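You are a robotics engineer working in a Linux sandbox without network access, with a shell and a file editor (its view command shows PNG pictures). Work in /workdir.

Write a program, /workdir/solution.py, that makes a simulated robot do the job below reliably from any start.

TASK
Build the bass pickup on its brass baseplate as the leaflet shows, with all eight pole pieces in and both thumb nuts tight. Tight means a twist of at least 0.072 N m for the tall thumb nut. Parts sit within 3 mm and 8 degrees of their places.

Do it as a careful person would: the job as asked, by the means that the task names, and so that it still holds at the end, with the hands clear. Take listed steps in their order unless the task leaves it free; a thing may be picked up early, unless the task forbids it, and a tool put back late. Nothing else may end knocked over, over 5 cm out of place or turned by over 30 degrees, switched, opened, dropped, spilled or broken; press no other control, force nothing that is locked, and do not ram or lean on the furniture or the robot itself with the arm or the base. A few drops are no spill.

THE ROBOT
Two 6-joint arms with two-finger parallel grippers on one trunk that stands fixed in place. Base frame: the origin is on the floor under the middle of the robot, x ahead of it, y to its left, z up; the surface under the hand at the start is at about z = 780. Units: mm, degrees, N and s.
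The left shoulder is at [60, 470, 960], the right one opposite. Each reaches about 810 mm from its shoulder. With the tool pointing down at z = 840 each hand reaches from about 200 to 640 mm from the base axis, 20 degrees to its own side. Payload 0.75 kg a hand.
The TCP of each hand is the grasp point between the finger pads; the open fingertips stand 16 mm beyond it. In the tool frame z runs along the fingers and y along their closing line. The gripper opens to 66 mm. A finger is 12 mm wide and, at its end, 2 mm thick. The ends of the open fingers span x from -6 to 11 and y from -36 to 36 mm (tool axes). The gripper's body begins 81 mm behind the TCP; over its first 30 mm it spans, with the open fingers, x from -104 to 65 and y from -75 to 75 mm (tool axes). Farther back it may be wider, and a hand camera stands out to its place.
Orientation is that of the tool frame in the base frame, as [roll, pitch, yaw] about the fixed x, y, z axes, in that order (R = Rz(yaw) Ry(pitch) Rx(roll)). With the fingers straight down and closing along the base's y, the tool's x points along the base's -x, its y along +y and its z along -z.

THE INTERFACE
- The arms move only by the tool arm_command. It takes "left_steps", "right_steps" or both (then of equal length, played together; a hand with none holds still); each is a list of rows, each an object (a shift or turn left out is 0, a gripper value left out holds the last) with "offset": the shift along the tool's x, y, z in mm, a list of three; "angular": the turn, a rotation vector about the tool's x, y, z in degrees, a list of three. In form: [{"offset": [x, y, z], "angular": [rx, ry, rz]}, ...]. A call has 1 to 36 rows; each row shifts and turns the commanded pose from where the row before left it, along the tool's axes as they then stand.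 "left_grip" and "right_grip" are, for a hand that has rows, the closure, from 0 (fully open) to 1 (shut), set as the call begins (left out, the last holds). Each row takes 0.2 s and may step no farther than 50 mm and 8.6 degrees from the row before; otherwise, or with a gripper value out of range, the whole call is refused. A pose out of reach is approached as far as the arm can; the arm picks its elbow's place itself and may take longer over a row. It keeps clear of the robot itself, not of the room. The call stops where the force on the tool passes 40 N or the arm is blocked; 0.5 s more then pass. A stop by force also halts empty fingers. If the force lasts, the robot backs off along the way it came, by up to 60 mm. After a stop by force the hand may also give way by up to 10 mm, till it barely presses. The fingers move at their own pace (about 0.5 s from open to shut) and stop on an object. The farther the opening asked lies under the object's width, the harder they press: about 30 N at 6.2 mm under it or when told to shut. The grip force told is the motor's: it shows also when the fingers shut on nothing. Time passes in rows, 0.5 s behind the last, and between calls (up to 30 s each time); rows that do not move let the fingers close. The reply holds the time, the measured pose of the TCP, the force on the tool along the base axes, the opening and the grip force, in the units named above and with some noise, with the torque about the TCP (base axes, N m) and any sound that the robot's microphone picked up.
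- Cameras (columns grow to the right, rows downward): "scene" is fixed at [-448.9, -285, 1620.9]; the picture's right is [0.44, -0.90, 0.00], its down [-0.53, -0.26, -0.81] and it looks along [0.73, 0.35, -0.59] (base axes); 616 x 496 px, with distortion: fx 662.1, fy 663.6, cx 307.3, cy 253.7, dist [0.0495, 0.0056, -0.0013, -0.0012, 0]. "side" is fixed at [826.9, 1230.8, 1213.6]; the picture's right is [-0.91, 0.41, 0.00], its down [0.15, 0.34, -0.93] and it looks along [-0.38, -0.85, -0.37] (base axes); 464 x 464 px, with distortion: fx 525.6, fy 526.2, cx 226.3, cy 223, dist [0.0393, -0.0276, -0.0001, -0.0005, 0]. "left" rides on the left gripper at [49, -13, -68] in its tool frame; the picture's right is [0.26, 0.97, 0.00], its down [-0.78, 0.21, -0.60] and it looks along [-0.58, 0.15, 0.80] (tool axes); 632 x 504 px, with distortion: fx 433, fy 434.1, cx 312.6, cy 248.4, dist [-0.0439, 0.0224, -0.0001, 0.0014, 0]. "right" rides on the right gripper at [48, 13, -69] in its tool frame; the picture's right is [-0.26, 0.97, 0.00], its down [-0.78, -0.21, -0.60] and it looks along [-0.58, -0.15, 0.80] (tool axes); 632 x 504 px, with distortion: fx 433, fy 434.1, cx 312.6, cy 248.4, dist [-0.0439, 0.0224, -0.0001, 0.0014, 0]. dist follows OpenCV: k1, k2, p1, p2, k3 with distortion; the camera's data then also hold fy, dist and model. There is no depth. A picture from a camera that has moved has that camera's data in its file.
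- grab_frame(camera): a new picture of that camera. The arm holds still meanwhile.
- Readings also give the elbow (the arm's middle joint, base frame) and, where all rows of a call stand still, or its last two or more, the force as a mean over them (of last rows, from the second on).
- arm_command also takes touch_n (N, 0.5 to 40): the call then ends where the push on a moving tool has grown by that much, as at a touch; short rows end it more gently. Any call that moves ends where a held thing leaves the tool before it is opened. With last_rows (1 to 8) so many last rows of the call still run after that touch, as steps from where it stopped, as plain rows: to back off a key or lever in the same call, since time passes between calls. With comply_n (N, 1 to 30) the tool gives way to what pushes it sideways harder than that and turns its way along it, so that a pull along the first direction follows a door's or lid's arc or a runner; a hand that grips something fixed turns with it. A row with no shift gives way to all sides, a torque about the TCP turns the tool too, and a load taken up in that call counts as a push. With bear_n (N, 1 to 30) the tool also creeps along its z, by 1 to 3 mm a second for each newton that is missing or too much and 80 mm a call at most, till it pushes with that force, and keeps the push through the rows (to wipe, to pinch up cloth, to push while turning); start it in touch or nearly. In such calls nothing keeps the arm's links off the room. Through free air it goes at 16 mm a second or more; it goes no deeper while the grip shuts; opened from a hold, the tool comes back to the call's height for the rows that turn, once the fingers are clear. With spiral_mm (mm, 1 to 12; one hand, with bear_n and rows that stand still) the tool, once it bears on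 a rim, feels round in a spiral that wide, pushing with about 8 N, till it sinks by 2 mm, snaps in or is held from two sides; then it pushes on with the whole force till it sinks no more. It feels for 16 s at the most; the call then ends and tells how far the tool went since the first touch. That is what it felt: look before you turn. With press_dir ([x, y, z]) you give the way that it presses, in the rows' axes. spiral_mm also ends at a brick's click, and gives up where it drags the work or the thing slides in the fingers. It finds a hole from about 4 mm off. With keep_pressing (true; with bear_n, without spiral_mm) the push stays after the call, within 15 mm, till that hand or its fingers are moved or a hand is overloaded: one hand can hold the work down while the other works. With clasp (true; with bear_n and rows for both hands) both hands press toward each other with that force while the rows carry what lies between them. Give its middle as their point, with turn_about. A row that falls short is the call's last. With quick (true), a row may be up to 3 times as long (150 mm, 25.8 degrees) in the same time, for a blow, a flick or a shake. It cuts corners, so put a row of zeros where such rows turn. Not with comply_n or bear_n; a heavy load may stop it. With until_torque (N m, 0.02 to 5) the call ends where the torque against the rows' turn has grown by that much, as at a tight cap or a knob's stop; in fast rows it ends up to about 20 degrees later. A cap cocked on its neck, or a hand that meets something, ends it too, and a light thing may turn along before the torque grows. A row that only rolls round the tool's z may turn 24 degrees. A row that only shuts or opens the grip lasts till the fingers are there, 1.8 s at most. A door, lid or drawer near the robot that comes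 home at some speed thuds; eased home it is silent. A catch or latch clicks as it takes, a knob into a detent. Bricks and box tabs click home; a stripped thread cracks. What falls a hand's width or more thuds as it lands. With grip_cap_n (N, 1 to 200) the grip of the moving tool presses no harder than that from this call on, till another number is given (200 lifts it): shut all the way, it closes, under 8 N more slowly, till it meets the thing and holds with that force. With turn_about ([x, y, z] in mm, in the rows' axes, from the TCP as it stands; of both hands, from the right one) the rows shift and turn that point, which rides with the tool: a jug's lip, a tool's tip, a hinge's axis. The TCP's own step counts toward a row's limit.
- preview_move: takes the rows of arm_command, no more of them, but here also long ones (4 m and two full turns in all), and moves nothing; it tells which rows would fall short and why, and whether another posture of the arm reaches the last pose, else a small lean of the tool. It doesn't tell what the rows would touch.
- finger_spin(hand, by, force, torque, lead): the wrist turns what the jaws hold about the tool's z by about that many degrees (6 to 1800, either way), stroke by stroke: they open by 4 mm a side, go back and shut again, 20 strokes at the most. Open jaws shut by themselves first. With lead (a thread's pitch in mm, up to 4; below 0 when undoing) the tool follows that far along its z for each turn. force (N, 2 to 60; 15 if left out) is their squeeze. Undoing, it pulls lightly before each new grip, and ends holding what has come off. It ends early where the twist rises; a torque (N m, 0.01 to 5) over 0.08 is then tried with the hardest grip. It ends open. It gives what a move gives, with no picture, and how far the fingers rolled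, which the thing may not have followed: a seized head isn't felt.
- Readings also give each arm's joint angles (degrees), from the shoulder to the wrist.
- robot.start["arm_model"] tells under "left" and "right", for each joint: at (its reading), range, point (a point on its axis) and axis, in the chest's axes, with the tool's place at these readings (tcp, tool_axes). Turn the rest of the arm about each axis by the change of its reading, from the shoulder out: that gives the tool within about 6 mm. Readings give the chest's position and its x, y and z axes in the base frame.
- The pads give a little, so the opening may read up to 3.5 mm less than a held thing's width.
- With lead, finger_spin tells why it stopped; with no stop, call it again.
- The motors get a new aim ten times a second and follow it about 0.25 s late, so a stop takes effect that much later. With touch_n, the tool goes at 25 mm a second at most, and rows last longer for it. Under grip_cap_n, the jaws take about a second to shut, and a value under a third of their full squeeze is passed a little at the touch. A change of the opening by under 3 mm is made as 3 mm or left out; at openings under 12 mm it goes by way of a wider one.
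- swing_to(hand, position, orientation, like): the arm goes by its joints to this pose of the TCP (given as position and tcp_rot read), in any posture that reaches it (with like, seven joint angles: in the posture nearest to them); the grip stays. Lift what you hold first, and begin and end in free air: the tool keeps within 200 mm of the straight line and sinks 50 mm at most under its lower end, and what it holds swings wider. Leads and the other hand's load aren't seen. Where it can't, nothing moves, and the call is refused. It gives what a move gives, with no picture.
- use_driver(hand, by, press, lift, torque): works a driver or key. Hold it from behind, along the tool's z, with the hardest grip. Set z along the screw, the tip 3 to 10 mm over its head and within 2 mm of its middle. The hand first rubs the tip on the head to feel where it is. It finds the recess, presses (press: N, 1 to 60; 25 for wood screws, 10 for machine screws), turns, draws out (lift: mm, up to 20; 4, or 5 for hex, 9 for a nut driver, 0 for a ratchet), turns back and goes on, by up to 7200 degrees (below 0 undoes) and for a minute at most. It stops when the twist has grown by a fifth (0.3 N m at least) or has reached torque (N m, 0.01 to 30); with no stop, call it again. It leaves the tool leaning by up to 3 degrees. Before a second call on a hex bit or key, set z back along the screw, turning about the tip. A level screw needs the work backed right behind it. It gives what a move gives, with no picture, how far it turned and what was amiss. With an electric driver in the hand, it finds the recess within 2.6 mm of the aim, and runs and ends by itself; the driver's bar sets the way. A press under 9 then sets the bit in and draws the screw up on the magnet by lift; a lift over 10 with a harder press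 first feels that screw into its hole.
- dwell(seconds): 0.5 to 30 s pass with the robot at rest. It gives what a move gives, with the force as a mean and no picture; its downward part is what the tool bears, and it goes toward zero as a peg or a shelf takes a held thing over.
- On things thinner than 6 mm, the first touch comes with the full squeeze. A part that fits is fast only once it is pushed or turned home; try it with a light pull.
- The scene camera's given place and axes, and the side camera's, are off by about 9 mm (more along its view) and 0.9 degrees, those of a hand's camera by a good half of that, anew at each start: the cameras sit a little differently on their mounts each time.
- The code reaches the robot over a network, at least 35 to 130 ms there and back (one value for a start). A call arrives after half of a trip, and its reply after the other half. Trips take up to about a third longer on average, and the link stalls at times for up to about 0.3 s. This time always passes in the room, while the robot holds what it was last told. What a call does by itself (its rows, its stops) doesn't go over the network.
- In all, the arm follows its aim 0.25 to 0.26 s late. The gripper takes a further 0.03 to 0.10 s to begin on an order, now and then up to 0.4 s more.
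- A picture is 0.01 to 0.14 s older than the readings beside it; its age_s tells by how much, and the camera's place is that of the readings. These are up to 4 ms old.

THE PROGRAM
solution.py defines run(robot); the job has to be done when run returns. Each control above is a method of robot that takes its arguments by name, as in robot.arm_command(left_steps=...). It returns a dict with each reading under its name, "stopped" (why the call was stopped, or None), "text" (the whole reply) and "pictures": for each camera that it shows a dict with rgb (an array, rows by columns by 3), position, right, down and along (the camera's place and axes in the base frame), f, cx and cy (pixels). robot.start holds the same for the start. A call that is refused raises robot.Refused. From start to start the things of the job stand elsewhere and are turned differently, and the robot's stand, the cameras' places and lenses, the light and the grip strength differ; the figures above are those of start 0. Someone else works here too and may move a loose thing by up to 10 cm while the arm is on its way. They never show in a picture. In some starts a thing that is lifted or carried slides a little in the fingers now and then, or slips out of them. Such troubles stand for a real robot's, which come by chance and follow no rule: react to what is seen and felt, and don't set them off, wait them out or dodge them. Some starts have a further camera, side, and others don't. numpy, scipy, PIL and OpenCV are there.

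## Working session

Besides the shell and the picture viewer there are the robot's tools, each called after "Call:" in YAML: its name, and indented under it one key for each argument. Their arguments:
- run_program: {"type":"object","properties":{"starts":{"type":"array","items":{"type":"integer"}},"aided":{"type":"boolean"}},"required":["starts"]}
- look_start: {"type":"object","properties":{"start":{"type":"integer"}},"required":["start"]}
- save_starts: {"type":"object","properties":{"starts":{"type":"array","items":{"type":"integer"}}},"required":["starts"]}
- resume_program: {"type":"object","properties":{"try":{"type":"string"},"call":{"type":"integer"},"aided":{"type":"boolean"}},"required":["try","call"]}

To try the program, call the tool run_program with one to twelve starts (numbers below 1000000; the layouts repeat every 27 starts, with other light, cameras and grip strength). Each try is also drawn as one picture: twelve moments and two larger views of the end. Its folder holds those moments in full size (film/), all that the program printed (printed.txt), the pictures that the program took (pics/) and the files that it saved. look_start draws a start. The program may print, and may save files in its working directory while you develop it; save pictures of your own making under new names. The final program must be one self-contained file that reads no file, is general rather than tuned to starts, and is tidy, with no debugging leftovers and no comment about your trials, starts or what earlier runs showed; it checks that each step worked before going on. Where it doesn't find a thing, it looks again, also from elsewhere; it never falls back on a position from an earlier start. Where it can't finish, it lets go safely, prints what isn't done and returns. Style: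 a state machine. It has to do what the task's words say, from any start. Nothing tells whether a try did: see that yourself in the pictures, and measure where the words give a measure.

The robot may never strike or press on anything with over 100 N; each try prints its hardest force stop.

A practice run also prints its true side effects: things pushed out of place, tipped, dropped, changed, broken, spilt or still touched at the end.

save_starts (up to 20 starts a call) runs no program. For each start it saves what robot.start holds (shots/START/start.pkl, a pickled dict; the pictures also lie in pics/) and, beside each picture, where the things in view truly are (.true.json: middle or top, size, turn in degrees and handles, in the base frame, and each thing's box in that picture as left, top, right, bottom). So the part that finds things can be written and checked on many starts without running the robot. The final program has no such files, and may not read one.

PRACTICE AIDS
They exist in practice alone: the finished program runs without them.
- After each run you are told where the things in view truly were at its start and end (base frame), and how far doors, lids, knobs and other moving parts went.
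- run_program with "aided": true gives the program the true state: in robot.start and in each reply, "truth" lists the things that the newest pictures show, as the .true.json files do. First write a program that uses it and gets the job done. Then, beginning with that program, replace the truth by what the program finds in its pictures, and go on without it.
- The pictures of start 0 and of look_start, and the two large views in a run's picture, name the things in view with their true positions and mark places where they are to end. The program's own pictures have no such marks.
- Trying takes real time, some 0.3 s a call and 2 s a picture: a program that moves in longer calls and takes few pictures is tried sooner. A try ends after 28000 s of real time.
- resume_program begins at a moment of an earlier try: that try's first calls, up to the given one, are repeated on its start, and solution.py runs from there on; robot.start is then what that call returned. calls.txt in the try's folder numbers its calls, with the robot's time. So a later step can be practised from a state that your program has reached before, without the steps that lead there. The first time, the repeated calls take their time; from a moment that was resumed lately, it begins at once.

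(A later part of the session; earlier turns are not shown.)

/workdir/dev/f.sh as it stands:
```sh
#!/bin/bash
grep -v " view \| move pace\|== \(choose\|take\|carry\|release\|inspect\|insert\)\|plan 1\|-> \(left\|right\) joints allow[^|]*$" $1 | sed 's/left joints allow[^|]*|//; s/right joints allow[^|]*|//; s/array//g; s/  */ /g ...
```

Call:
run_program:
  starts: [1,17,19,20]
  aided: true

```text
start 1: the program ran to its end; ended at 1211 s after 828 calls; force stops 0; side effects: none; picture: runs/015_start1/film.png
truly, at the start (base frame, mm): bar magnet middle [280.0, 215.0, 801.0], turned -90.0 degrees; pickup coil middle [491.0, 182.0, 791.0], turned -86.0 degrees; bar magnet middle [325.0, 215.0, 801.0], turned -90.0 degrees; pickup coil middle [300.0, 100.0, 798.0], turned -116.0 degrees; pole piece middle [489.0, -126.0, 785.0], turned 94.0 degrees; pole piece middle [314.0, -238.0, 802.0], turned -179.0 degrees; pole piece middle [295.0, -50.0, 802.0], turned 110.0 degrees; pole piece middle [373.0, -79.0, 802.0], turned 137.0 degrees; pole piece middle [455.0, -27.0, 802.0], turned -30.0 degrees; pole piece middle [244.0, 32.0, 790.0], turned 18.0 degrees; pole piece middle [460.0, -79.0, 802.0], turned -160.0 degrees; pole piece middle [450.0, -120.0, 802.0], turned 161.0 degrees; pickup cover middle [448.0, -242.0, 800.0], turned -123.0 degrees; tall thumb nut middle [463.0, 29.0, 801.0], turned -5.0 degrees; tall thumb nut middle [361.0, 139.0, 801.0], turned 6.0 degrees; cover screw middle [602.0, 92.0, 928.0], turned -90.0 degrees
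truly, at the end (base frame, mm): bar magnet middle [368.0, 29.0, 798.0], turned -90.0 degrees; pickup coil middle [391.0, 29.0, 808.0], turned -90.0 degrees; bar magnet middle [391.0, 29.0, 798.0], turned -91.0 degrees; pickup coil middle [368.0, 29.0, 808.0], turned -90.0 degrees; pole piece middle [391.0, 0.0, 812.0], turned -46.0 degrees; pole piece middle [368.0, 38.0, 812.0], turned -106.0 degrees; pole piece middle [391.0, 39.0, 812.0], turned 134.0 degrees; pole piece middle [391.0, 57.0, 812.0], turned 164.0 degrees; pole piece middle [391.0, 20.0, 812.0], turned -28.0 degrees; pole piece middle [367.0, 57.0, 812.0], turned -36.0 degrees; pole piece middle [368.0, 19.0, 812.0], turned -164.0 degrees; pole piece middle [368.0, 0.0, 812.0], turned 105.0 degrees; pickup cover middle [379.0, 29.0, 807.0], turned 90.0 degrees; tall thumb nut middle [380.0, 93.0, 810.0], turned 160.0 degrees; tall thumb nut middle [379.0, -35.0, 810.0], turned -151.0 degrees; pickup leaflet middle [355.0, 548.0, 913.0], turned -94.0 degrees
[828] The pickup is built and both thumb nuts are tight.
calls 828 t 1210 cpu 117 wall 3472

start 17: the program ran to its end; ended at 1114 s after 804 calls; force stops 0; side effects: none; picture: runs/015_start17/film.png
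truly, at the start (base frame, mm): bar magnet middle [280.0, 165.0, 801.0], turned -90.0 degrees; pickup coil middle [368.0, 213.0, 798.0], turned 80.0 degrees; bar magnet middle [325.0, 165.0, 801.0], turned -90.0 degrees; pickup coil middle [473.0, 170.0, 798.0], turned 120.0 degrees; pole piece middle [240.0, -37.0, 785.0], turned 97.0 degrees; pole piece middle [239.0, 18.0, 790.0], turned -8.0 degrees; pole piece middle [284.0, -300.0, 785.0], turned -2.0 degrees; pole piece middle [482.0, -67.0, 790.0], turned -47.0 degrees; pole piece middle [267.0, -202.0, 802.0], turned -93.0 degrees; pole piece middle [386.0, -144.0, 802.0], turned -109.0 degrees; pole piece middle [239.0, -87.0, 790.0], turned -164.0 degrees; pole piece middle [367.0, -214.0, 802.0], turned -137.0 degrees; pickup cover middle [481.0, -176.0, 803.0], turned 90.0 degrees; tall thumb nut middle [400.0, 94.0, 800.0], turned 70.0 degrees; tall thumb nut middle [326.0, 14.0, 800.0], turned -23.0 degrees; pickup baseplate middle [380.0, -20.0, 800.0], turned -90.0 degrees
truly, at the end (base frame, mm): bar magnet middle [368.0, -19.0, 798.0], turned -91.0 degrees; pickup coil middle [368.0, -20.0, 808.0], turned -90.0 degrees; bar magnet middle [391.0, -20.0, 798.0], turned -90.0 degrees; pickup coil middle [391.0, -20.0, 808.0], turned 90.0 degrees; pole piece middle [391.0, -11.0, 812.0], turned -15.0 degrees; pole piece middle [368.0, -49.0, 812.0], turned 21.0 degrees; pole piece middle [368.0, 8.0, 812.0], turned 58.0 degrees; pole piece middle [391.0, 8.0, 812.0], turned -16.0 degrees; pole piece middle [391.0, -49.0, 812.0], turned -104.0 degrees; pole piece middle [391.0, -30.0, 812.0], turned -105.0 degrees; pole piece middle [368.0, -30.0, 812.0], turned -126.0 degrees; pole piece middle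 [368.0, -11.0, 812.0], turned -127.0 degrees; pickup cover middle [380.0, -19.0, 807.0], turned 90.0 degrees; tall thumb nut middle [381.0, 44.0, 810.0], turned -118.0 degrees; tall thumb nut middle [380.0, -84.0, 810.0], turned -93.0 degrees; pickup leaflet middle [354.0, 501.0, 913.0], turned -92.0 degrees
[465] setback in carry: the right arm was stopped: stopped in row 8 (right hand): the arm was blocked (hand on something outside); the commanded pose is now the measured one
[804] The pickup is built and both thumb nuts are tight.
calls 804 t 1114 cpu 106 wall 2975

start 19: the program ran to its end; ended at 2460 s after 1314 calls; force stops 0; side effects: none; picture: runs/015_start19/film.png
truly, at the start (base frame, mm): bar magnet middle [280.0, 215.0, 801.0], turned -90.0 degrees; pickup coil middle [380.0, 215.0, 798.0], turned -90.0 degrees; bar magnet middle [325.0, 215.0, 801.0], turned -90.0 degrees; pickup coil middle [474.0, 226.0, 797.0], turned 122.0 degrees; pole piece middle [372.0, -190.0, 802.0], turned -22.0 degrees; pole piece middle [240.0, -236.0, 785.0], turned 90.0 degrees; pole piece middle [450.0, -260.0, 785.0], turned -173.0 degrees; pole piece middle [282.0, 91.0, 802.0], turned 175.0 degrees; pole piece middle [245.0, -18.0, 790.0], turned 49.0 degrees; pole piece middle [482.0, -10.0, 785.0], turned 94.0 degrees; pole piece middle [448.0, -35.0, 802.0], turned -102.0 degrees; pole piece middle [334.0, 86.0, 802.0], turned -122.0 degrees; pickup cover middle [455.0, -150.0, 804.0], turned 57.0 degrees; tall thumb nut middle [255.0, 81.0, 800.0], turned 21.0 degrees; tall thumb nut middle [223.0, -149.0, 788.0], turned 154.0 degrees; pickup baseplate middle [380.0, 30.0, 800.0], turned -90.0 degrees
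truly, at the end (base frame, mm): bar magnet middle [369.0, 30.0, 798.0], turned -90.0 degrees; pickup coil middle [369.0, 31.0, 808.0], turned -90.0 degrees; bar magnet middle [392.0, 30.0, 798.0], turned -90.0 degrees; pickup coil middle [392.0, 30.0, 808.0], turned 90.0 degrees; pole piece middle [392.0, 21.0, 812.0], turned 25.0 degrees; pole piece middle [392.0, 59.0, 812.0], turned 145.0 degrees; pole piece middle [392.0, 2.0, 812.0], turned -164.0 degrees; pole piece middle [369.0, 41.0, 812.0], turned 171.0 degrees; pole piece middle [369.0, 60.0, 812.0], turned 79.0 degrees; pole piece middle [482.0, -10.0, 785.0], turned 94.0 degrees; pole piece middle [369.0, 2.0, 812.0], turned -102.0 degrees; pole piece middle [369.0, 22.0, 812.0], turned -123.0 degrees; pickup cover middle [455.0, -150.0, 804.0], turned 57.0 degrees; tall thumb nut middle [255.0, 81.0, 800.0], turned 21.0 degrees; tall thumb nut middle [223.0, -149.0, 788.0], turned 154.0 degrees; pickup leaflet middle [340.0, 536.0, 913.0], turned -91.0 degrees
[216] the coil does not sit right
[414] the pole piece does not sit right
[522] setback in insert: the pole piece does not go in
[623] setback in insert: the pole piece does not go in
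[679] the pole piece does not sit right
[693] setback in take: the pole piece is not in the fingers
[694] a pole piece is not where it should be
[834] setback in insert: the pole piece does not go in
[913] the pole piece does not sit right
[956] a pole piece is not where it should be
[1075] no pole piece is within reach
[1104] no pole piece is within reach
[1186] no pole piece is within reach
[1209] no pole piece is within reach
[1234] no pole piece is within reach
[1266] no pole piece is within reach
[1289] no pole piece is within reach
[1314] Not done: 1 x pole piece not fitted, 1 x cover not fitted, 2 x thumb nut not fitted
calls 1314 t 2460 cpu 472 wall 5734

start 20: the program ran to its end; ended at 1270 s after 886 calls; force stops 0; side effects: none; picture: runs/015_start20/film.png
truly, at the start (base frame, mm): bar magnet middle [280.0, 315.0, 801.0], turned -90.0 degrees; pickup coil middle [423.0, 325.0, 798.0], turned -20.0 degrees; bar magnet middle [325.0, 315.0, 801.0], turned -90.0 degrees; pickup coil middle [480.0, 236.0, 794.0], turned 101.0 degrees; pole piece middle [431.0, 207.0, 802.0], turned -8.0 degrees; pole piece middle [230.0, -26.0, 785.0], turned 88.0 degrees; pole piece middle [286.0, 157.0, 802.0], turned -31.0 degrees; pole piece middle [240.0, 46.0, 785.0], turned 90.0 degrees; pole piece middle [480.0, -21.0, 785.0], turned 89.0 degrees; pole piece middle [369.0, 20.0, 802.0], turned 39.0 degrees; pole piece middle [321.0, 95.0, 802.0], turned 89.0 degrees; pole piece middle [369.0, -10.0, 802.0], turned 22.0 degrees; pickup cover middle [420.0, -55.0, 804.0], turned -90.0 degrees; tall thumb nut middle [236.0, 290.0, 791.0], turned -178.0 degrees; tall thumb nut middle [235.0, 108.0, 788.0], turned 140.0 degrees; pickup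 work board middle [360.0, 130.0, 789.0], turned -90.0 degrees
truly, at the end (base frame, mm): bar magnet middle [368.0, 130.0, 798.0], turned -90.0 degrees; pickup coil middle [368.0, 131.0, 808.0], turned -90.0 degrees; bar magnet middle [391.0, 130.0, 798.0], turned -90.0 degrees; pickup coil middle [391.0, 130.0, 808.0], turned 90.0 degrees; pole piece middle [368.0, 121.0, 812.0], turned -5.0 degrees; pole piece middle [390.0, 139.0, 812.0], turned -165.0 degrees; pole piece middle [367.0, 140.0, 812.0], turned -17.0 degrees; pole piece middle [390.0, 102.0, 812.0], turned 137.0 degrees; pole piece middle [390.0, 120.0, 812.0], turned -6.0 degrees; pole piece middle [390.0, 158.0, 812.0], turned 47.0 degrees; pole piece middle [367.0, 159.0, 812.0], turned 106.0 degrees; pole piece middle [368.0, 102.0, 812.0], turned 25.0 degrees; pickup cover middle [380.0, 130.0, 807.0], turned -90.0 degrees; tall thumb nut middle [380.0, 194.0, 810.0], turned -95.0 degrees; tall thumb nut middle [379.0, 66.0, 810.0], turned -97.0 degrees; pickup leaflet middle [359.0, 680.0, 913.0], turned -96.0 degrees
[886] The pickup is built and both thumb nuts are tight.
calls 886 t 1270 cpu 135 wall 3270
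```

```bash
cd /workdir; dev/f.sh runs/015_start19/log.txt 175 | awk -F'[][]' '$2>=385 && $2<=700' | grep -v "hole \[" | sed 's/ gap / /; s/ g [0-9.]*$//' | cut -c1-165
```

```text
[388] 610s take [ 0.42 1.27 1.03 -0.02 -0.06 -0.4 ] F[1.6 1.2 3.1] 21.8
[391] 613s held pole piece [-0.12 0.18 0.21 0.21 -0.15 -0.05] 0.84/37 F[-0.2 -0.1 -5.7] 8.1
[391] 613s put seat 5 [ 11.5 -9.5 802. ] up [0. 0. 1.] lean 10 open 21.1 drop 3.0
[393] 616s held pole piece [-0.01 0. 0.03 0.03 -0.09 -0.01] 0.86/37 F[ -8.7 -12.9 -0.7] 8.1
[397] 621s home [ 0.67 1.53 -0.1 ] [ 0.27 -0.16 -0.13] lead [-0.23 0.15 0. ] off 1.67
[401] 626s home [-0.1 0.08 0.14] [ 0.13 -0.05 -0.24] lead [-0.23 0.15 0. ] off 0.13
[402] 626s down 9.5 [-0.26 -0.02 -9.52 0.1 0.01 -0.29] F[2.7 2.5 3. ] 8.1
[403] 627s down 6.6 [ 0.03 0.09 -6.64 0. 0.01 -0.21] F[-1. -1. 5.3] 8.1
[404] 628s down 5.6 [-0.07 -0.82 -5.56 -0.23 0.15 -0.21] F[3.4 4.3 7.9] 8.1
[405] 629s down 5.4 [-0.07 -1.07 -5.37 -0.3 0.2 -0.23] F[ 2.9 5.1 10.7] 8.1
[409] 633s seated pole piece 5 [ 0.96 0.17 0.19 -0.14 0.1 -0. ] 0.54/48 first 0.54 truth (([ 24., -19., 813.]), -12.0, 12)
[414] 651s seated pole piece 5 [ 1.05 -0.08 0.5 -0.22 0. -0. ] 0.60/96 first 0.60 truth (([ 24., -19., 813.]), -12.0, 12)
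[414] 651s PRINT the pole piece does not sit right
[414] 651s plan 2 13.1
[414] 651s == approach pole piece [ 69.8 -289.93 785.02] right seat None lean 12 open 9.5/21.5 cpu 124
[417] 673s seen pole piece [ 69.8 -289.93 785.02] [-0.91 -0.07 -0.02] 1 deg 0.84/76
[421] 678s home [-0.33 0.34 0.18] [ 0.26 -0.07 0.04] lead [-0.01 -0.04 0.01] off 0.44
[425] 681s take [ 1.26 0.48 0.35 0.34 -0.24 -0.04] F[-1.9 -1.1 4.4] 21.1
[428] 684s held pole piece [-0.2 0.14 0.05 -0.06 0.05 0.33] 0.69/48 F[ 0.1 -0.3 -5.8] 8.1
[428] 684s put seat None [ 22.93 -141.1 796.79] up [0. 1. 0.] lean 12 open 21.1 drop 0.0
[430] 687s held pole piece [-0.1 -0.02 0.12 -0.02 0.17 0.03] 0.71/49 F[-6. -8.5 0.2] 8.1
[430] 687s == set_down
[434] 692s home [-0.08 -0.72 -0.16] [ 0.01 0.11 -0.31] lead [-0.22 0.06 0. ] off 0.73
[435] 693s down 1.8 [ 0.6 0.25 -1.83 0.05 0.09 -0.24] F[1.8 1.4 2.6] 8.1
[436] 694s down 0.0 [ 0.62 0.47 0.01 0.15 0.11 -0.25] F[0.8 0.6 4.8] 8.1
[439] 697s seen pole piece [ 15. -135. 796.79] [-0.56 -1.07 -0.03] 0 deg 0.79/76
[439] 697s == approach pole piece [ 14.44 -136.07 796.76] right seat 5 lean 35 open 9.5/21.5 cpu 130
[441] 704s seen pole piece [ 14.44 -136.07 796.76] [ 0.39 0. -0.03] 2 deg 0.60/77
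[445] 709s home [ 0.4 -0.01 -0.37] [ 0.28 0.1 -0.14] lead [-0.08 -0.03 -0.03] off 0.23
[449] 712s take [ 0.12 -0.25 -0.43 0.22 0.14 -0.15] F[0. 1.8 4.7] 20.7
[452] 715s held pole piece [-0.13 0.11 0.09 0.02 -0.09 -0.02] 0.60/42 F[-0.2 0.2 -5.9] 8.1
[452] 715s put seat 5 [ 11.5 -9.5 802. ] up [0. 0. 1.] lean 55 open 21.1 drop 5.2
[454] 722s held pole piece [ 0.27 0.2 -0.25 0.01 -0.05 -0.03] 0.81/42 F[ -4. -12.3 1.1] 8.1
[458] 727s home [-2.01 -1.75 -5.9 ] [-0.35 1.75 -0.81] lead [-0.23 -0.06 0. ] off 2.67
[462] 731s home [-3.04 -0.64 -6.11] [-0.09 1.25 0.08] lead [-0.23 -0.06 0. ] off 3.11
[466] 735s home [-1.98 -1.55 -5.93] [-0.42 1.19 -0.52] lead [-0.23 -0.06 0. ] off 2.51
[470] 740s home [-2.48 -1.73 -5.81] [-0.28 1.63 -0.35] lead [-0.23 -0.06 0. ] off 3.02
[471] 741s down 21.2 [ -2.46 -1.83 -21.19 -0.81 2.06 -0.38] F[ 1.6 7.5 14.3] 8.1
[473] 758s  {'bear_n': 6, 'spiral_mm': 2.5, 'press_dir': [0.834, -0.019, 0.552]} -> the right tool went since the first touch: [-0.1, 1.7, 0.0]
[474] 758s held pole piece slid [ 0.62 -0.24 -1.08 0.1 -9.05 -0.17] 0.79/43 F[2.5 3. 6.9] 8.1
[474] 758s felt 21.7 [ -2.05 -2.63 -21.88 1.84 9.99 0.71] F[2.5 3. 6.9] 8.1
[476] 760s held pole piece [ 0.01 -0.05 -0.03 0.09 0.03 -0.12] 0.79/43 F[ 2.4 8.6 -5.6] 8.1
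[481] 767s home [-2.83 -1.14 -5.74] [-0.16 1.69 -0.43] lead [-0.23 -0.01 0. ] off 3.05
[485] 771s home [-2.79 -0.49 -5.66] [-0.51 1.21 -0.18] lead [-0.23 -0.01 0. ] off 2.83
[489] 776s home [-2.98 0.37 -5.77] [0.05 1. 0.14] lead [-0.23 -0.01 0. ] off 3.00
[493] 780s home [-2.68 -1.72 -5.8 ] [-0.25 1.19 -0.13] lead [-0.23 -0.01 0. ] off 3.18
[494] 781s down 20.9 [ -3.44 -2.04 -20.92 -0.57 2.02 -0.37] F[ 1. 6.3 15. ] 8.1
[496] 799s  {'bear_n': 6, 'spiral_mm': 3.0, 'press_dir': [0.738, -0.024, 0.675]} -> the right tool went since the first touch: [1.5, 1.6, -0.3]
[497] 799s held pole piece [-0.28 0.04 -0.07 -0.01 0.06 -0. ] 0.77/43 F[ -4.1 -14. 9.6] 8.1
[497] 799s felt 20.9 [ -4.24 -2.83 -20.9 0.16 1.22 1.35] F[ -4.1 -14. 9.6] 8.1
[499] 801s held pole piece [ 0.03 0.01 -0.09 0.02 0.03 -0.04] 0.75/44 F[ 2. 8.6 -5.4] 8.1
[504] 806s home [-3.4 -0.66 -5.23] [-0.13 1.24 -0.16] lead [-0.23 -0.01 0. ] off 3.46
[508] 811s home [-3.61 0.18 -5.42] [0.3 1.02 0.02] lead [-0.23 -0.01 0. ] off 3.62
[512] 815s home [-2.9 -1.14 -5.43] [-1.13 1.78 -0.71] lead [-0.23 -0.01 0. ] off 3.12
[516] 820s home [-3.16 -1.01 -5.39] [-0.24 1.23 -0.13] lead [-0.23 -0.01 0. ] off 3.32
[517] 821s down 20.6 [ -3.73 -1.28 -20.58 -0.55 1.88 -0.17] F[ 3. 6.8 14.4] 8.1
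[519] 838s  {'bear_n': 6, 'spiral_mm': 3.5, 'press_dir': [0.737, -0.022, 0.676]} -> the right tool went since the first touch: [0.0, 0.6, -0.2]
[520] 838s held pole piece [-0.19 -0.03 -0.07 0.05 0.08 -0.06] 0.70/43 F[ 0. -6.5 9.1] 8.1
[520] 838s felt 20.9 [ -2.98 -0.89 -20.86 0.08 1.49 0.36] F[ 0. -6.5 9.1] 8.1
[522] 840s held pole piece slid [ 0.02 0.19 0.15 0.01 18.54 0.07] 0.92/38 F[ 0.5 1.1 -6. ] 8.1
[522] 840s PRINT setback in insert: the pole piece does not go in
[522] 840s == recover
[524] 842s held pole piece [-0.03 0.06 0.06 0.03 -0.04 -0.02] 0.79/38 F[ 2.3 3.9 -5. ] 8.1
[524] 842s put seat None [-57.75 -41.88 796.79] up [0. 1. 0.] lean 26 open 21.1 drop 0.0
[527] 850s held pole piece slid [-0.7 -0.11 0.66 -0.12 -7.27 0.23] 0.81/43 F[-3.6 -8.3 1.6] 8.1
[527] 850s put seat None [-57.75 -41.88 796.79] up [0. 1. 0.] lean 33 open 16.1 drop 0.0
[529] 856s held pole piece [ 0.14 -0.05 -0.26 -0.03 -0.01 0.04] 0.95/42 F[-3.3 -2.3 2.6] 8.1
[529] 856s == set_down
[533] 861s home [-0.04 0.08 0.01] [-0.11 -0.36 -0.07] lead [-0.23 0.04 0. ] off 0.09
[534] 862s down 1.6 [ 0.15 -0.02 -1.65 -0.11 -0.37 -0.11] F[ 0.9 -0.3 2.8] 8.1
[535] 863s down 0.6 [ 0.18 -0.13 -0.68 -0.14 -0.39 -0.11] F[ 0.4 -0.7 3.2] 8.1
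[538] 866s seen pole piece [-65. -35. 796.79] [-0.71 0.29 -0.03] 0 deg 0.73/77
[538] 866s == approach pole piece [-65.71 -34.71 796.77] right seat 5 lean 35 open 9.5/16.5 cpu 139
[540] 870s seen pole piece [-65.71 -34.71 796.77] [ 0.01 0.01 -0.02] 0 deg 0.68/77
[544] 875s home [0.2 0.54 0.9 ] [-0.01 -0.24 0.01] lead [-0.02 -0.16 -0.07] off 0.88
[548] 878s take [-0.58 0.19 -2.35 -0.41 -0.23 -0.07] F[-3. -4.5 8.3] 15.5
[551] 881s held pole piece [-0.2 -0.28 -0.47 0.08 -0.06 -0.1 ] 0.86/42 F[ 0.3 0.2 -5.6] 8.1
[551] 881s put seat 5 [ 11.5 -9.5 802. ] up [0. 0. 1.] lean 54 open 21.1 drop 5.2
[553] 887s held pole piece [ 0.06 0. -0.07 0.05 -0.11 -0.08] 0.86/42 F[-3.5 -7.8 2.2] 8.1
[557] 892s home [-2.8 -0.58 -5.76] [-0.05 1.26 -0.17] lead [-0.23 -0.03 0. ] off 2.86
[561] 896s home [-2.98 -0.45 -5.76] [-0.25 1.05 0.15] lead [-0.23 -0.03 0. ] off 3.01
[565] 900s home [-2.82 -0.71 -5.54] [-0.23 1.64 -0.32] lead [-0.23 -0.03 0. ] off 2.91
[569] 905s home [-3.4 -0.59 -5.89] [-0.41 1.51 0.16] lead [-0.23 -0.03 0. ] off 3.45
[570] 906s down 21.2 [ -2.63 -0.46 -21.23 -0.69 2.13 0.3 ] F[ 2.9 5.6 13.3] 8.1
[572] 923s  {'bear_n': 6, 'spiral_mm': 2.5, 'press_dir': [0.83, -0.027, 0.557]} -> the right tool went since the first touch: [1.8, 1.6, -2.4]
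[573] 923s held pole piece [ 0.13 0.1 0.09 0.04 0.04 -0.06] 0.55/31 F[ 0.7 -4.6 8.7] 8.1
[573] 923s felt 18.6 [ -4.49 -2.43 -18.56 0.17 1.74 -0.22] F[ 0.7 -4.6 8.7] 8.1
[574] 940s  {'bear_n': 6, 'spiral_mm': 2.5, 'press_dir': [0.83, -0.013, 0.557]} -> the right tool went since the first touch: [2.1, 1.3, -1.3]
[575] 940s held pole piece [-0.53 0.41 0.11 -0.15 -0. 0.18] 0.53/34 F[ -1. -14.3 8.5] 8.1
[575] 940s felt 17.7 [ -6.76 -3.77 -17.71 -0.46 1.44 1.02] F[ -1. -14.3 8.5] 8.1
[577] 942s held pole piece [-0.21 -0.06 0.23 0. -0.02 0.02] 0.62/42 F[ 0.7 1.1 -5.7] 8.1
[582] 948s home [-2.19 0.16 -3.8 ] [-0.1 0.89 -0.17] lead [-0.23 -0.03 0. ] off 2.20
[586] 953s home [-1.66 0.4 -3.84] [0.56 0.82 0.05] lead [-0.23 -0.03 0. ] off 1.71
[590] 957s home [-2.26 -0.47 -3.59] [-0.69 0.93 0.01] lead [-0.23 -0.03 0. ] off 2.30
[594] 962s home [-2.31 -0.58 -3.92] [-0.32 0.82 -0.08] lead [-0.23 -0.03 0. ] off 2.39
[595] 962s down 18.8 [ -2.59 -0.52 -18.75 -0.54 1.47 -0.15] F[ 3.2 9.9 10.3] 8.1
[597] 980s  {'bear_n': 6, 'spiral_mm': 3.0, 'press_dir': [0.826, -0.018, 0.563]} -> the right tool went since the first touch: [0.5, 1.1, -1.0]
[598] 980s held pole piece [-0.27 0.03 -0.57 -0.02 0.06 0.01] 0.53/30 F[ -3.7 -12.4 9.4] 8.1
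[598] 980s felt 18.1 [ -2.78 -1.98 -18.12 0.01 1.29 -0.28] F[ -3.7 -12.4 9.4] 8.1
[600] 982s held pole piece slid [ -0.74 -0.2 -0.34 0.17 -11.48 -0.24] 0.72/40 F[ 1.5 4.2 -4. ] 8.1
[605] 988s home [-3. 0.01 -4.59] [0.05 0.98 0.13] lead [-0.24 0.03 0. ] off 3.00
[609] 993s home [-2.91 -0.55 -4.32] [-0.42 1.29 -0.3 ] lead [-0.24 0.03 0. ] off 2.96
[613] 997s home [-3.06 0.73 -4.51] [ 0.18 0.82 -0.02] lead [-0.24 0.03 0. ] off 3.15
[617] 1002s home [-3.81 -0.25 -4.24] [-0.26 1.22 -0.08] lead [-0.24 0.03 0. ] off 3.82
[618] 1003s down 19.4 [ -3.9 -0.26 -19.44 -0.69 1.91 0.06] F[ 6.1 10.5 12.5] 8.1
[620] 1021s  {'bear_n': 6, 'spiral_mm': 3.5, 'press_dir': [0.702, -0.026, 0.712]} -> the right tool went since the first touch: [0.2, -0.2, -0.5]
[621] 1021s held pole piece [-0.74 0.14 -0.12 -0.13 -0.14 0.12] 0.75/24 F[ -2.4 -15.1 7.7] 8.1
[621] 1021s felt 19.5 [ -3.88 1.12 -19.49 -0.06 1.53 6.12] F[ -2.4 -15.1 7.7] 8.1
[623] 1023s held pole piece [-0.01 0.11 0.05 -0.09 -0.2 0.05] 0.79/39 F[ 0.7 1.2 -5.8] 8.1
[623] 1023s PRINT setback in insert: the pole piece does not go in
[623] 1023s == recover
[625] 1025s held pole piece [-0.13 -0.09 0.15 -0.05 -0.12 0.07] 0.79/39 F[ 6.4 21.3 -3.1] 8.1
[625] 1025s put seat None [-55. -10. 792.] up [0. 0. 1.] lean 43 open 21.1 drop 0.0
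[628] 1032s held pole piece [-0.08 0.01 0.28 0.02 -0.03 -0.03] 0.79/39 F[-0.4 1. 2.5] 8.1
[628] 1032s == set_down
[632] 1037s home [0.78 0.73 1.75] [-0.04 -0.33 -0.3 ] lead [-0.25 -0.03 0. ] off 1.07
[633] 1038s down 1.8 [ 0.7 0.35 -1.8 -0.17 -0.3 -0.25] F[ 0.4 -0.1 3.5] 8.1
[634] 1039s down 1.3 [ 0.66 0.11 -1.34 -0.26 -0.33 -0.22] F[-1.3 -2.5 5.1] 8.1
[635] 1040s down 1.2 [ 0.37 -0.39 -1.22 -0.44 -0.29 -0.14] F[-0.3 -3.1 7.4] 8.1
[636] 1041s down 1.2 [ 0.27 -0.65 -1.25 -0.59 -0.17 -0.24] F[-1.5 -3.5 8.1] 8.1
[640] 1045s seen pole piece [-55. -10. 802.] [-0.23 1.04 -0. ] 0 deg 0.84/79
[640] 1045s == approach pole piece [-55.23 -8.96 802. ] right seat 4 lean 20 open 9.5/21.5 cpu 146
[642] 1048s seen pole piece [-55.23 -8.96 802. ] [ 0.58 -0.68 -0. ] 0 deg 0.84/80
[646] 1053s home [-0.23 0.26 -0.37] [-0.09 0.05 0.1 ] lead [-0.24 0.14 -0.01] off 0.34
[650] 1057s take [ 1.14 -1.06 -0.27 -0.06 0. 0.06] F[-4.2 -8.6 2.1] 21.1
[653] 1060s held pole piece [-0.05 0.07 -0.57 -0.34 0.1 0.13] 0.80/45 F[ 0.8 0.7 -6.1] 8.1
[653] 1060s put seat 4 [ 11.5 -28.5 802. ] up [0. 0. 1.] lean 20 open 21.1 drop 3.0
[655] 1063s held pole piece [ 0.12 -0.01 -0.17 -0.31 -0.08 0.12] 0.87/45 F[-6.2 -9.6 -0.5] 8.1
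[659] 1067s home [0.46 0.4 1.91] [ 0.2 -0.11 -0.26] lead [-0.21 0.09 0. ] off 0.61
[663] 1072s home [ 0.05 -0.88 -0.22] [-0.16 0.1 0.07] lead [-0.21 0.09 0. ] off 0.88
[667] 1076s home [0.17 0.28 0.06] [-0.09 -0.1 0.15] lead [-0.21 0.09 0. ] off 0.33
[668] 1077s down 9.0 [ 0.22 -0.4 -8.95 -0.05 -0.11 0.13] F[0.5 2.6 2.4] 8.1
[669] 1078s down 7.3 [ 0.8 -0.8 -7.32 -0.14 -0.07 0.07] F[-0.2 -0.5 6.3] 8.1
[670] 1079s down 6.8 [ 0.59 -1.5 -6.8 -0.43 0.06 0.17] F[0.8 2.1 9.4] 8.1
[674] 1082s seated pole piece 4 [-0.13 -0.01 3.54 0.05 0.25 0. ] 0.62/52 first 0.43 truth (([ 24., -37., 813.]), -164.0, 168)
[679] 1100s seated pole piece 4 [ 0.63 0.26 -0.17 -0.36 0.06 -0. ] 0.52/104 first 0.52 truth (([ 24., -37., 813.]), -164.0, 168)
[679] 1100s PRINT the pole piece does not sit right
[679] 1100s == approach pole piece [ 13.98 -27.76 815.38] left seat 7 lean 10 open 9.5/21.5 cpu 151
[681] 1103s seen pole piece [ 13.98 -27.76 815.38] [-0.25 -2.34 11.08] 0 deg 0.55/75
[681] 1103s == approach pole piece [ 13.73 -30.11 826.46] left seat 6 lean 0 open 9.5/21.5 cpu 154
[683] 1108s seen pole piece [ 13.73 -30.11 826.46] [-0.15 -2.45 -0.01] 0 deg 0.49/75
[687] 1113s home [-0.16 -0.43 0.53] [-0.16 -0.2 0.06] lead [ 0.23 0.16 -0. ] off 0.46
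[691] 1116s take [-0.1 -0.86 1.07 -0.14 -0.17 0.15] F[ 1.8 -3.1 3.4] 21.8
[693] 1119s PRINT setback in take: the pole piece is not in the fingers
[693] 1119s == recover
[694] 1120s PRINT a pole piece is not where it should be
[694] 1120s == search
```

```bash
cd /workdir; dev/f.sh runs/015_start19/log.txt 185 | awk -F'[][]' '$2>=30 && $2<=385' | grep -v "home \[\|take \[" | sed 's/ gap / /; s/ g [0-9.]*$//' | cut -c1-175
```

```text
[30] 59s stock {'coil': 1}
[30] 59s == search
[55] 134s stock {}
[55] 134s == approach magnet [-100.21 184.89 801.86] left seat 0 lean 0 open 12.0/24.0 cpu 67
[57] 166s seen magnet [-100.21 184.89 801.86] [-0.01 0.17 -0.04] 0 deg 0.68/149
[68] 177s held magnet [-0.25 0.02 -0.23 0.41 -0.62 -0.03] 0.93/100 F[ 0.9 -0.8 -5.7] 10.7
[68] 177s put seat 0 [-11.5 0. 795. ] up [0. 0. 1.] lean 1 open 23.7 drop 0.0
[70] 180s held magnet [-0.02 -0.02 0.01 -0.35 -0.08 0.06] 0.91/100 F[-7. 11.1 -0.5] 10.7
[75] 186s down 9.8 [ 0.76 -0.25 -9.82 -0.19 -0.12 0.01] F[ 0.9 -1.4 2. ] 10.7
[76] 186s down 2.7 [ 0.35 -0.6 -2.65 -0.33 -0.26 0.03] F[-0.9 3.1 3.5] 10.7
[77] 187s down 1.0 [ 0.1 -0.43 -1.03 -0.32 -0.22 0.04] F[-1.2 1.9 1.7] 10.7
[78] 188s down 1.0 [ 0.03 -0.45 -0.95 -0.32 -0.21 0.04] F[-3.5 4.2 6.2] 10.7
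[79] 189s down 0.8 [-0.41 -0.06 -0.83 -0.18 -0.14 0.08] F[-3.2 4.2 8.7] 10.7
[80] 190s down 0.7 [-0.58 -0.02 -0.69 -0.15 -0.13 0.07] F[-5.6 9.1 10.3] 10.7
[84] 194s seated magnet 0 [ 0.48 -0.4 -0.08 0.08 -0.51 0.28] 0.97/145 first 0.97 truth (([ -1., -10., 798.]), -90.0, 0)
[84] 194s == approach magnet [-55.23 184.96 801.9 ] left seat 1 lean 0 open 12.0/24.0 cpu 68
[86] 197s seen magnet [-55.23 184.96 801.9 ] [ 0.21 0.22 -0.01] 0 deg 0.74/161
[97] 208s held magnet [-0.39 0.04 -0.43 0.5 -0.7 -0.14] 0.83/99 F[ 1.3 -0.7 -5.3] 10.7
[97] 208s put seat 1 [ 11.5 0. 795. ] up [0. 0. 1.] lean 1 open 18.7 drop 0.0
[99] 211s held magnet [ 0.1 0.08 -0.38 0.75 0.38 -0.11] 0.86/100 F[-8.1 11.8 0.1] 10.7
[104] 217s down 10.6 [ 0.13 0.14 -10.61 -0.25 -0.21 -0.03] F[ 1.7 -0.8 3.7] 10.7
[105] 218s down 5.1 [-0.23 0.7 -5.1 -0.23 -0.16 -0. ] F[ 1.1 -0.6 3.4] 10.7
[106] 218s down 2.1 [ 0.24 0.31 -2.05 -0.19 -0.14 0.02] F[ 1.8 -2.3 6.4] 10.7
[107] 219s down 2.0 [ 0.18 0.52 -2.03 -0.12 -0.12 0.02] F[ 5.1 -4.3 10.5] 10.7
[108] 220s down 2.0 [ 0.05 0.53 -1.97 -0.13 -0.09 0.02] F[ 3.2 -3.6 10.8] 10.7
[110] 238s  {'bear_n': 6, 'spiral_mm': 2.5, 'press_dir': [-0.009, -0.02, 1.0]} -> the left tool went since the first touch: [0.9, 2.0, 0.2]
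[111] 238s held magnet [-0.14 -0.16 0.44 -0.17 -0.19 0.14] 0.96/91 F[ 8.4 -16.7 6.2] 10.7
[111] 238s felt 1.9 [-0.65 -1.25 -1.93 1.54 0.57 1.24] F[ 8.4 -16.7 6.2] 10.7
[113] 240s held magnet [ 0.07 0.02 -0.2 0.12 0.05 -0.04] 0.84/99 F[ 1.2 -1.4 -5.3] 10.7
[127] 255s down 14.1 [ -0.61 0.67 -14.14 -0.24 0.04 -0.03] F[-2. 3.4 6.1] 10.7
[129] 274s  {'bear_n': 6, 'spiral_mm': 3.0, 'press_dir': [-0.014, -0.021, 1.0]} -> the left tool went since the first touch: [0.3, 2.1, 0.0]
[130] 274s held magnet [-0.11 -0.03 0.46 -0.62 -0.39 -0.27] 0.84/95 F[ 1.2 -11.2 9. ] 10.7
[130] 274s felt 1.5 [-0.74 -1. -1.51 1.37 0.84 1.1 ] F[ 1.2 -11.2 9. ] 10.7
[133] 278s seated magnet 1 [-0.18 0.95 0.11 0.02 0.08 0.13] 0.70/73 first 0.70 truth (([ 21., -9., 800.]), -90.0, 13)
[133] 278s == approach coil [ -0. 184.88 799.42] left seat 0 lean 0 open 22.0/34.0 cpu 70
[136] 281s seen coil [ -0. 184.88 799.42] [ 0.32 0.22 -0.05] 0 deg 0.99/173
[147] 292s held coil [-0.24 0.02 -0.27 -0.26 -0.44 -0.28] 0.89/156 F[ 1.2 0.8 -6.2] 20.7
[147] 292s put seat 0 [-11.5 0. 802. ] up [0. 0. 1.] lean 0 open 33.7 drop 0.0
[149] 295s held coil [-0.13 0.07 0.19 -0.21 -0.21 0.01] 0.86/155 F[-7.4 10.7 -0.3] 20.7
[158] 305s down 3.5 [-0.74 -0.12 -3.52 0.14 -0.22 0.1 ] F[ 0.1 -0.6 2.7] 20.7
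[159] 306s down 0.8 [-0.8 -0.48 -0.84 0.1 -0.24 0.09] F[ 0.9 -0.8 2.8] 20.7
[160] 306s down 0.7 [-0.93 -0.25 -0.65 0.18 -0.22 0.14] F[ 1.1 -1.2 5.9] 20.7
[163] 310s seated coil 0 [ 0.7 -0.37 0.3 -0.4 0.1 -0.31] 0.99/178 first 0.99 truth (([ -1., -10., 808.]), -90.0, 0)
[163] 310s == approach coil [ 94.48 196.18 798.54] left seat None makeshift lean 18 open 25.5/32.5 cpu 71
[165] 313s seen coil [ 94.48 196.18 798.54] [-0.2 -0.26 -0.11] 0 deg 0.73/288
[176] 324s held coil [-0.13 0.03 -0.4 -0.43 -0.04 -0.28] 0.86/261 F[ 2.1 -1.1 -5.6] 24.1
[176] 324s put seat None [-67.33 -4.37 796.65] up [ 0. -0.42 0.91] lean 7 open 37.1 drop 0.0
[178] 331s held coil [ 0.07 -0.02 -0.12 0.07 0.08 0.07] 0.93/260 F[-0.2 1.9 1.7] 24.1
[178] 331s == set_down
[183] 337s down 0.6 [ 0.84 -0.11 -0.63 -0.03 -0.03 0.06] F[ 2.2 -1.2 3.9] 24.1
[186] 340s seen coil [-70. -5. 802.54] [ 2.1 1.26 -3.89] 25 deg 0.76/287
[186] 340s == approach coil [-67.9 -3.74 798.65] left seat 1 lean 0 open 22.0/34.0 cpu 73
[188] 347s seen coil [-67.9 -3.74 798.65] [0.57 0.5 0.12] 0 deg 0.93/236
[199] 358s held coil [ 0.2 0.06 -0.58 -0.34 -0.48 0.08] 0.93/177 F[ 2.5 -3.5 -5.6] 20.7
[199] 358s put seat 1 [ 11.5 0. 802. ] up [0. 0. 1.] lean 1 open 33.7 drop 4.5
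[201] 360s held coil [-0.08 0. 0.13 -0.14 -0.09 0.02] 0.84/150 F[-9.7 11.7 -0.3] 20.7
[206] 366s down 7.5 [-0.34 0.21 -7.49 -0.2 -0.12 0.02] F[0.2 0.6 5.4] 20.7
[207] 366s down 5.6 [-0.53 -0.11 -5.63 -0.14 -0.1 0.05] F[ 2.1 -1.4 3.4] 20.7
[208] 367s down 4.5 [-1.33 -0.07 -4.52 0.02 0.01 -0.03] F[ 4.4 -4.8 8.1] 20.7
[212] 372s seated coil 1 [ 0.38 -0.52 1.41 -0.83 11.84 -0.26] 0.85/233 first 0.38 truth (([ 23., -10., 810.]), -90.0, 12)
[216] 385s seated coil 1 [-0.11 0.49 1.13 0.54 -0.25 0.2 ] 0.82/531 first 0.82 truth (([ 23., -10., 810.]), -90.0, 12)
[216] 385s PRINT the coil does not sit right
[216] 385s == approach coil [ 13.08 0.01 810.9 ] left seat None makeshift lean 23 open 22.7/34.7 cpu 77
[218] 392s seen coil [ 13.08 0.01 810.9 ] [ 0.06 -0.09 -0.26] 0 deg 0.95/159
[229] 403s held coil [ 0.49 -0.11 0.41 0.23 -0.02 -0.03] 0.81/154 F[ 2.8 -2.4 -6.1] 21.5
[229] 403s put seat None [-40. 130. 792.] up [0. 0. 1.] lean 14 open 34.5 drop 0.0
[231] 409s held coil [ 0.09 0. -0.04 0.08 0.06 -0.03] 0.83/152 F[ 0.6 -0.5 2.8] 21.5
[231] 409s == set_down
[236] 415s down 1.5 [ 0.26 -0.14 -1.45 -0. -0.21 0.15] F[ 0.8 -1.1 3.2] 21.5
[237] 416s down 0.6 [ 0.25 0.12 -0.64 -0.03 -0.17 0.23] F[-0.2 1.6 6.9] 21.5
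[240] 420s seen coil [-40. 130. 798.5] [-0.04 -0.09 0.13] 0 deg 0.93/159
[240] 420s == approach coil [-40.04 129.91 798.63] left seat 1 lean 8 open 22.0/34.0 cpu 80
[242] 422s seen coil [-40.04 129.91 798.63] [-0.24 -0.04 0.04] 0 deg 0.95/172
[253] 434s held coil [ 0. 0.01 -0.65 -0.09 -0.6 -0.18] 0.91/181 F[ 0.2 -0.7 -6.5] 20.7
[253] 434s put seat 1 [ 11.5 0. 802. ] up [0. 0. 1.] lean 9 open 33.7 drop 4.5
[255] 437s held coil [-0.08 0.09 0.14 -0.23 -0.18 -0.04] 0.82/153 F[-8.2 9.7 -0.8] 20.7
[264] 447s down 5.9 [ 0.34 0.2 -5.86 -0.23 -0.44 -0.05] F[-2.4 4.2 1.7] 20.7
[265] 448s down 5.2 [-0.24 0.42 -5.16 -0.15 -0.37 -0.13] F[-2.7 5. 4.5] 20.7
[268] 451s seated coil 1 [1.86 0.43 1.08 0.45 0.18 0.13] 0.92/232 first 0.92 truth (([ 22., -10., 810.]), 90.0, 12)
[268] 451s == approach pole piece [-135.2 -48.01 790.56] left seat 3 lean 0 open 9.5/21.5 cpu 86
[270] 462s seen pole piece [-135.2 -48.01 790.56] [-0.04 -0.05 -0.01] 0 deg 0.63/75
[281] 474s held pole piece [-0.47 -0.21 -0.16 0.45 -0.01 0. ] 0.85/34 F[ 1.3 -1.3 -6. ] 8.1
[281] 474s put seat 3 [-11.5 28.5 802. ] up [0. 0. 1.] lean 0 open 21.1 drop 0.8
[283] 476s held pole piece [-0.12 0.07 0.04 -0.26 -0.09 -0.01] 0.85/33 F[ 6.8 -7.2 -3.9] 8.1
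[283] 476s hole [-0.26 -0.39] 0.70/240
[288] 482s down 10.3 [ 0.11 0.17 -10.33 -0.08 0.05 0.11] F[ 1.4 -1.7 3.2] 8.1
[289] 482s down 4.3 [ 0.09 -0.06 -4.31 -0.02 0.1 0.12] F[ 1.7 -1.5 2.7] 8.1
[290] 483s down 1.7 [ 0.2 -0.23 -1.71 -0.14 -0.01 0.07] F[-0.3 0.5 5.1] 8.1
[291] 484s down 1.6 [-0.04 0.03 -1.62 -0.07 0.04 0.07] F[0.6 0.6 8.1] 8.1
[292] 485s down 1.6 [-0.16 0.17 -1.59 -0.04 0.07 0.07] F[-0.7 2.4 9.6] 8.1
[293] 486s down 1.5 [-0.26 0.36 -1.54 0.01 0.1 0.07] F[ 0.4 0.9 11.1] 8.1
[297] 490s seated pole piece 3 [-0.11 -0.15 -0.03 0.07 0.02 0. ] 0.75/48 first 0.75 truth (([ -2., 18., 812.]), 69.0, 0)
[297] 490s == approach pole piece [-98.07 60.96 802.52] left seat 2 lean 0 open 9.5/21.5 cpu 92
[299] 497s seen pole piece [-98.07 60.96 802.52] [ 0.17 -0.19 -0.02] 0 deg 0.70/76
[310] 508s held pole piece [-0.83 0.05 -0.37 -0.01 -0.13 -0. ] 0.78/32 F[ 0.7 -0.9 -6.1] 8.1
[310] 508s put seat 2 [-11.5 9.5 802. ] up [0. 0. 1.] lean 0 open 21.1 drop 3.0
[312] 511s held pole piece [-0.07 0.19 -0.15 -0.04 0.09 -0.02] 0.67/30 F[-6.7 10.6 -0.2] 8.1
[312] 511s hole [-0.29 -0.48] 0.74/222
[317] 517s down 9.6 [ 0. -0.51 -9.62 0.02 -0.27 0.33] F[ 0.5 -1.3 3. ] 8.1
[318] 518s down 5.0 [-0.29 -0.47 -5.02 0. -0.23 0.34] F[ 1.1 -1.4 2.7] 8.1
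[319] 519s down 3.4 [-0.14 -0.81 -3.45 -0.05 -0.32 0.32] F[-1.6 2.4 3.8] 8.1
[322] 522s seated pole piece 2 [ 0.7 0.5 -0.21 -0.26 0.04 0. ] 0.88/48 first 0.88 truth (([ -1., 0., 812.]), 174.0, 0)
[322] 522s == approach pole piece [-46.04 56.02 802.57] left seat 1 lean 0 open 9.5/21.5 cpu 98
[324] 528s seen pole piece [-46.04 56.02 802.57] [ 0.29 -0.04 -0.02] 0 deg 0.71/75
[335] 539s held pole piece [-0.91 -0.03 -0.19 0.01 -0.25 0. ] 0.76/34 F[ 2.4 -1. -5.1] 8.1
[335] 539s put seat 1 [-11.5 -9.5 802. ] up [0. 0. 1.] lean 0 open 21.1 drop 2.2
[337] 542s held pole piece [ 0.04 0.05 -0.08 -0.4 0.04 -0.01] 0.73/33 F[-7.8 10.2 -0.4] 8.1
[337] 542s hole [0.6 0.53] 0.67/238
[342] 548s down 9.7 [-0.04 -0.36 -9.65 -0.26 0.08 0.14] F[ 0.4 -1.1 3. ] 8.1
[343] 549s down 4.7 [-0.03 -0.14 -4.7 -0.24 0.1 0.15] F[-0.1 -0.5 2.6] 8.1
[344] 549s down 2.6 [-0.3 -0.05 -2.64 -0.2 0.11 0.1 ] F[ 0.4 -1.4 4.1] 8.1
[347] 553s seated pole piece 1 [ 0.34 -0.07 -0.14 -0.02 -0.21 0. ] 0.73/48 first 0.73 truth (([ -1., 0., 812.]), 174.0, 0)
[347] 553s == approach pole piece [ 68.28 -64.85 802.36] left seat 0 lean 20 open 9.5/21.5 cpu 103
[349] 559s seen pole piece [ 68.28 -64.85 802.36] [ 0.18 -0.44 -0. ] 0 deg 0.70/80
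[360] 570s held pole piece [-0.84 -0.13 -0.74 0.01 0.05 -0.01] 0.74/43 F[ 3.9 -3.9 -5.1] 7.8
[360] 570s put seat 0 [-11.5 -28.5 802. ] up [0. 0. 1.] lean 20 open 20.8 drop 1.5
[362] 572s held pole piece [-0.07 0.02 0.16 -0.02 -0.03 0.02] 0.88/43 F[ 7.4 -11.1 -2.7] 7.8
[362] 572s hole [0.9 0.29] 0.79/132
[371] 582s down 9.7 [-0.35 0.79 -9.71 -0.11 -0.27 0.23] F[ 0.9 -0.4 2.7] 7.8
[372] 583s down 4.7 [-0.46 0.57 -4.69 -0.01 -0.23 0.25] F[-0.2 -0.9 4. ] 7.8
[373] 584s down 2.3 [-0.06 -0.17 -2.27 0.02 -0.23 0.26] F[-0.3 -1. 3.6] 7.8
[374] 585s down 1.8 [ 0. 0.21 -1.79 0.09 -0.19 0.29] F[ 0.1 -0.1 3.8] 7.8
[377] 588s seated pole piece 0 [ 0.06 -0.23 0.24 -0.09 -0.01 -0. ] 0.77/48 first 0.77 truth (([ -1., -19., 812.]), -123.0, 0)
[377] 588s == approach pole piece [ -7.9 -220.13 802.47] right seat 5 lean 10 open 9.5/21.5 cpu 107
[380] 602s seen pole piece [ -7.9 -220.13 802.47] [ 0.13 0.11 -0.03] 0 deg 0.71/75
```

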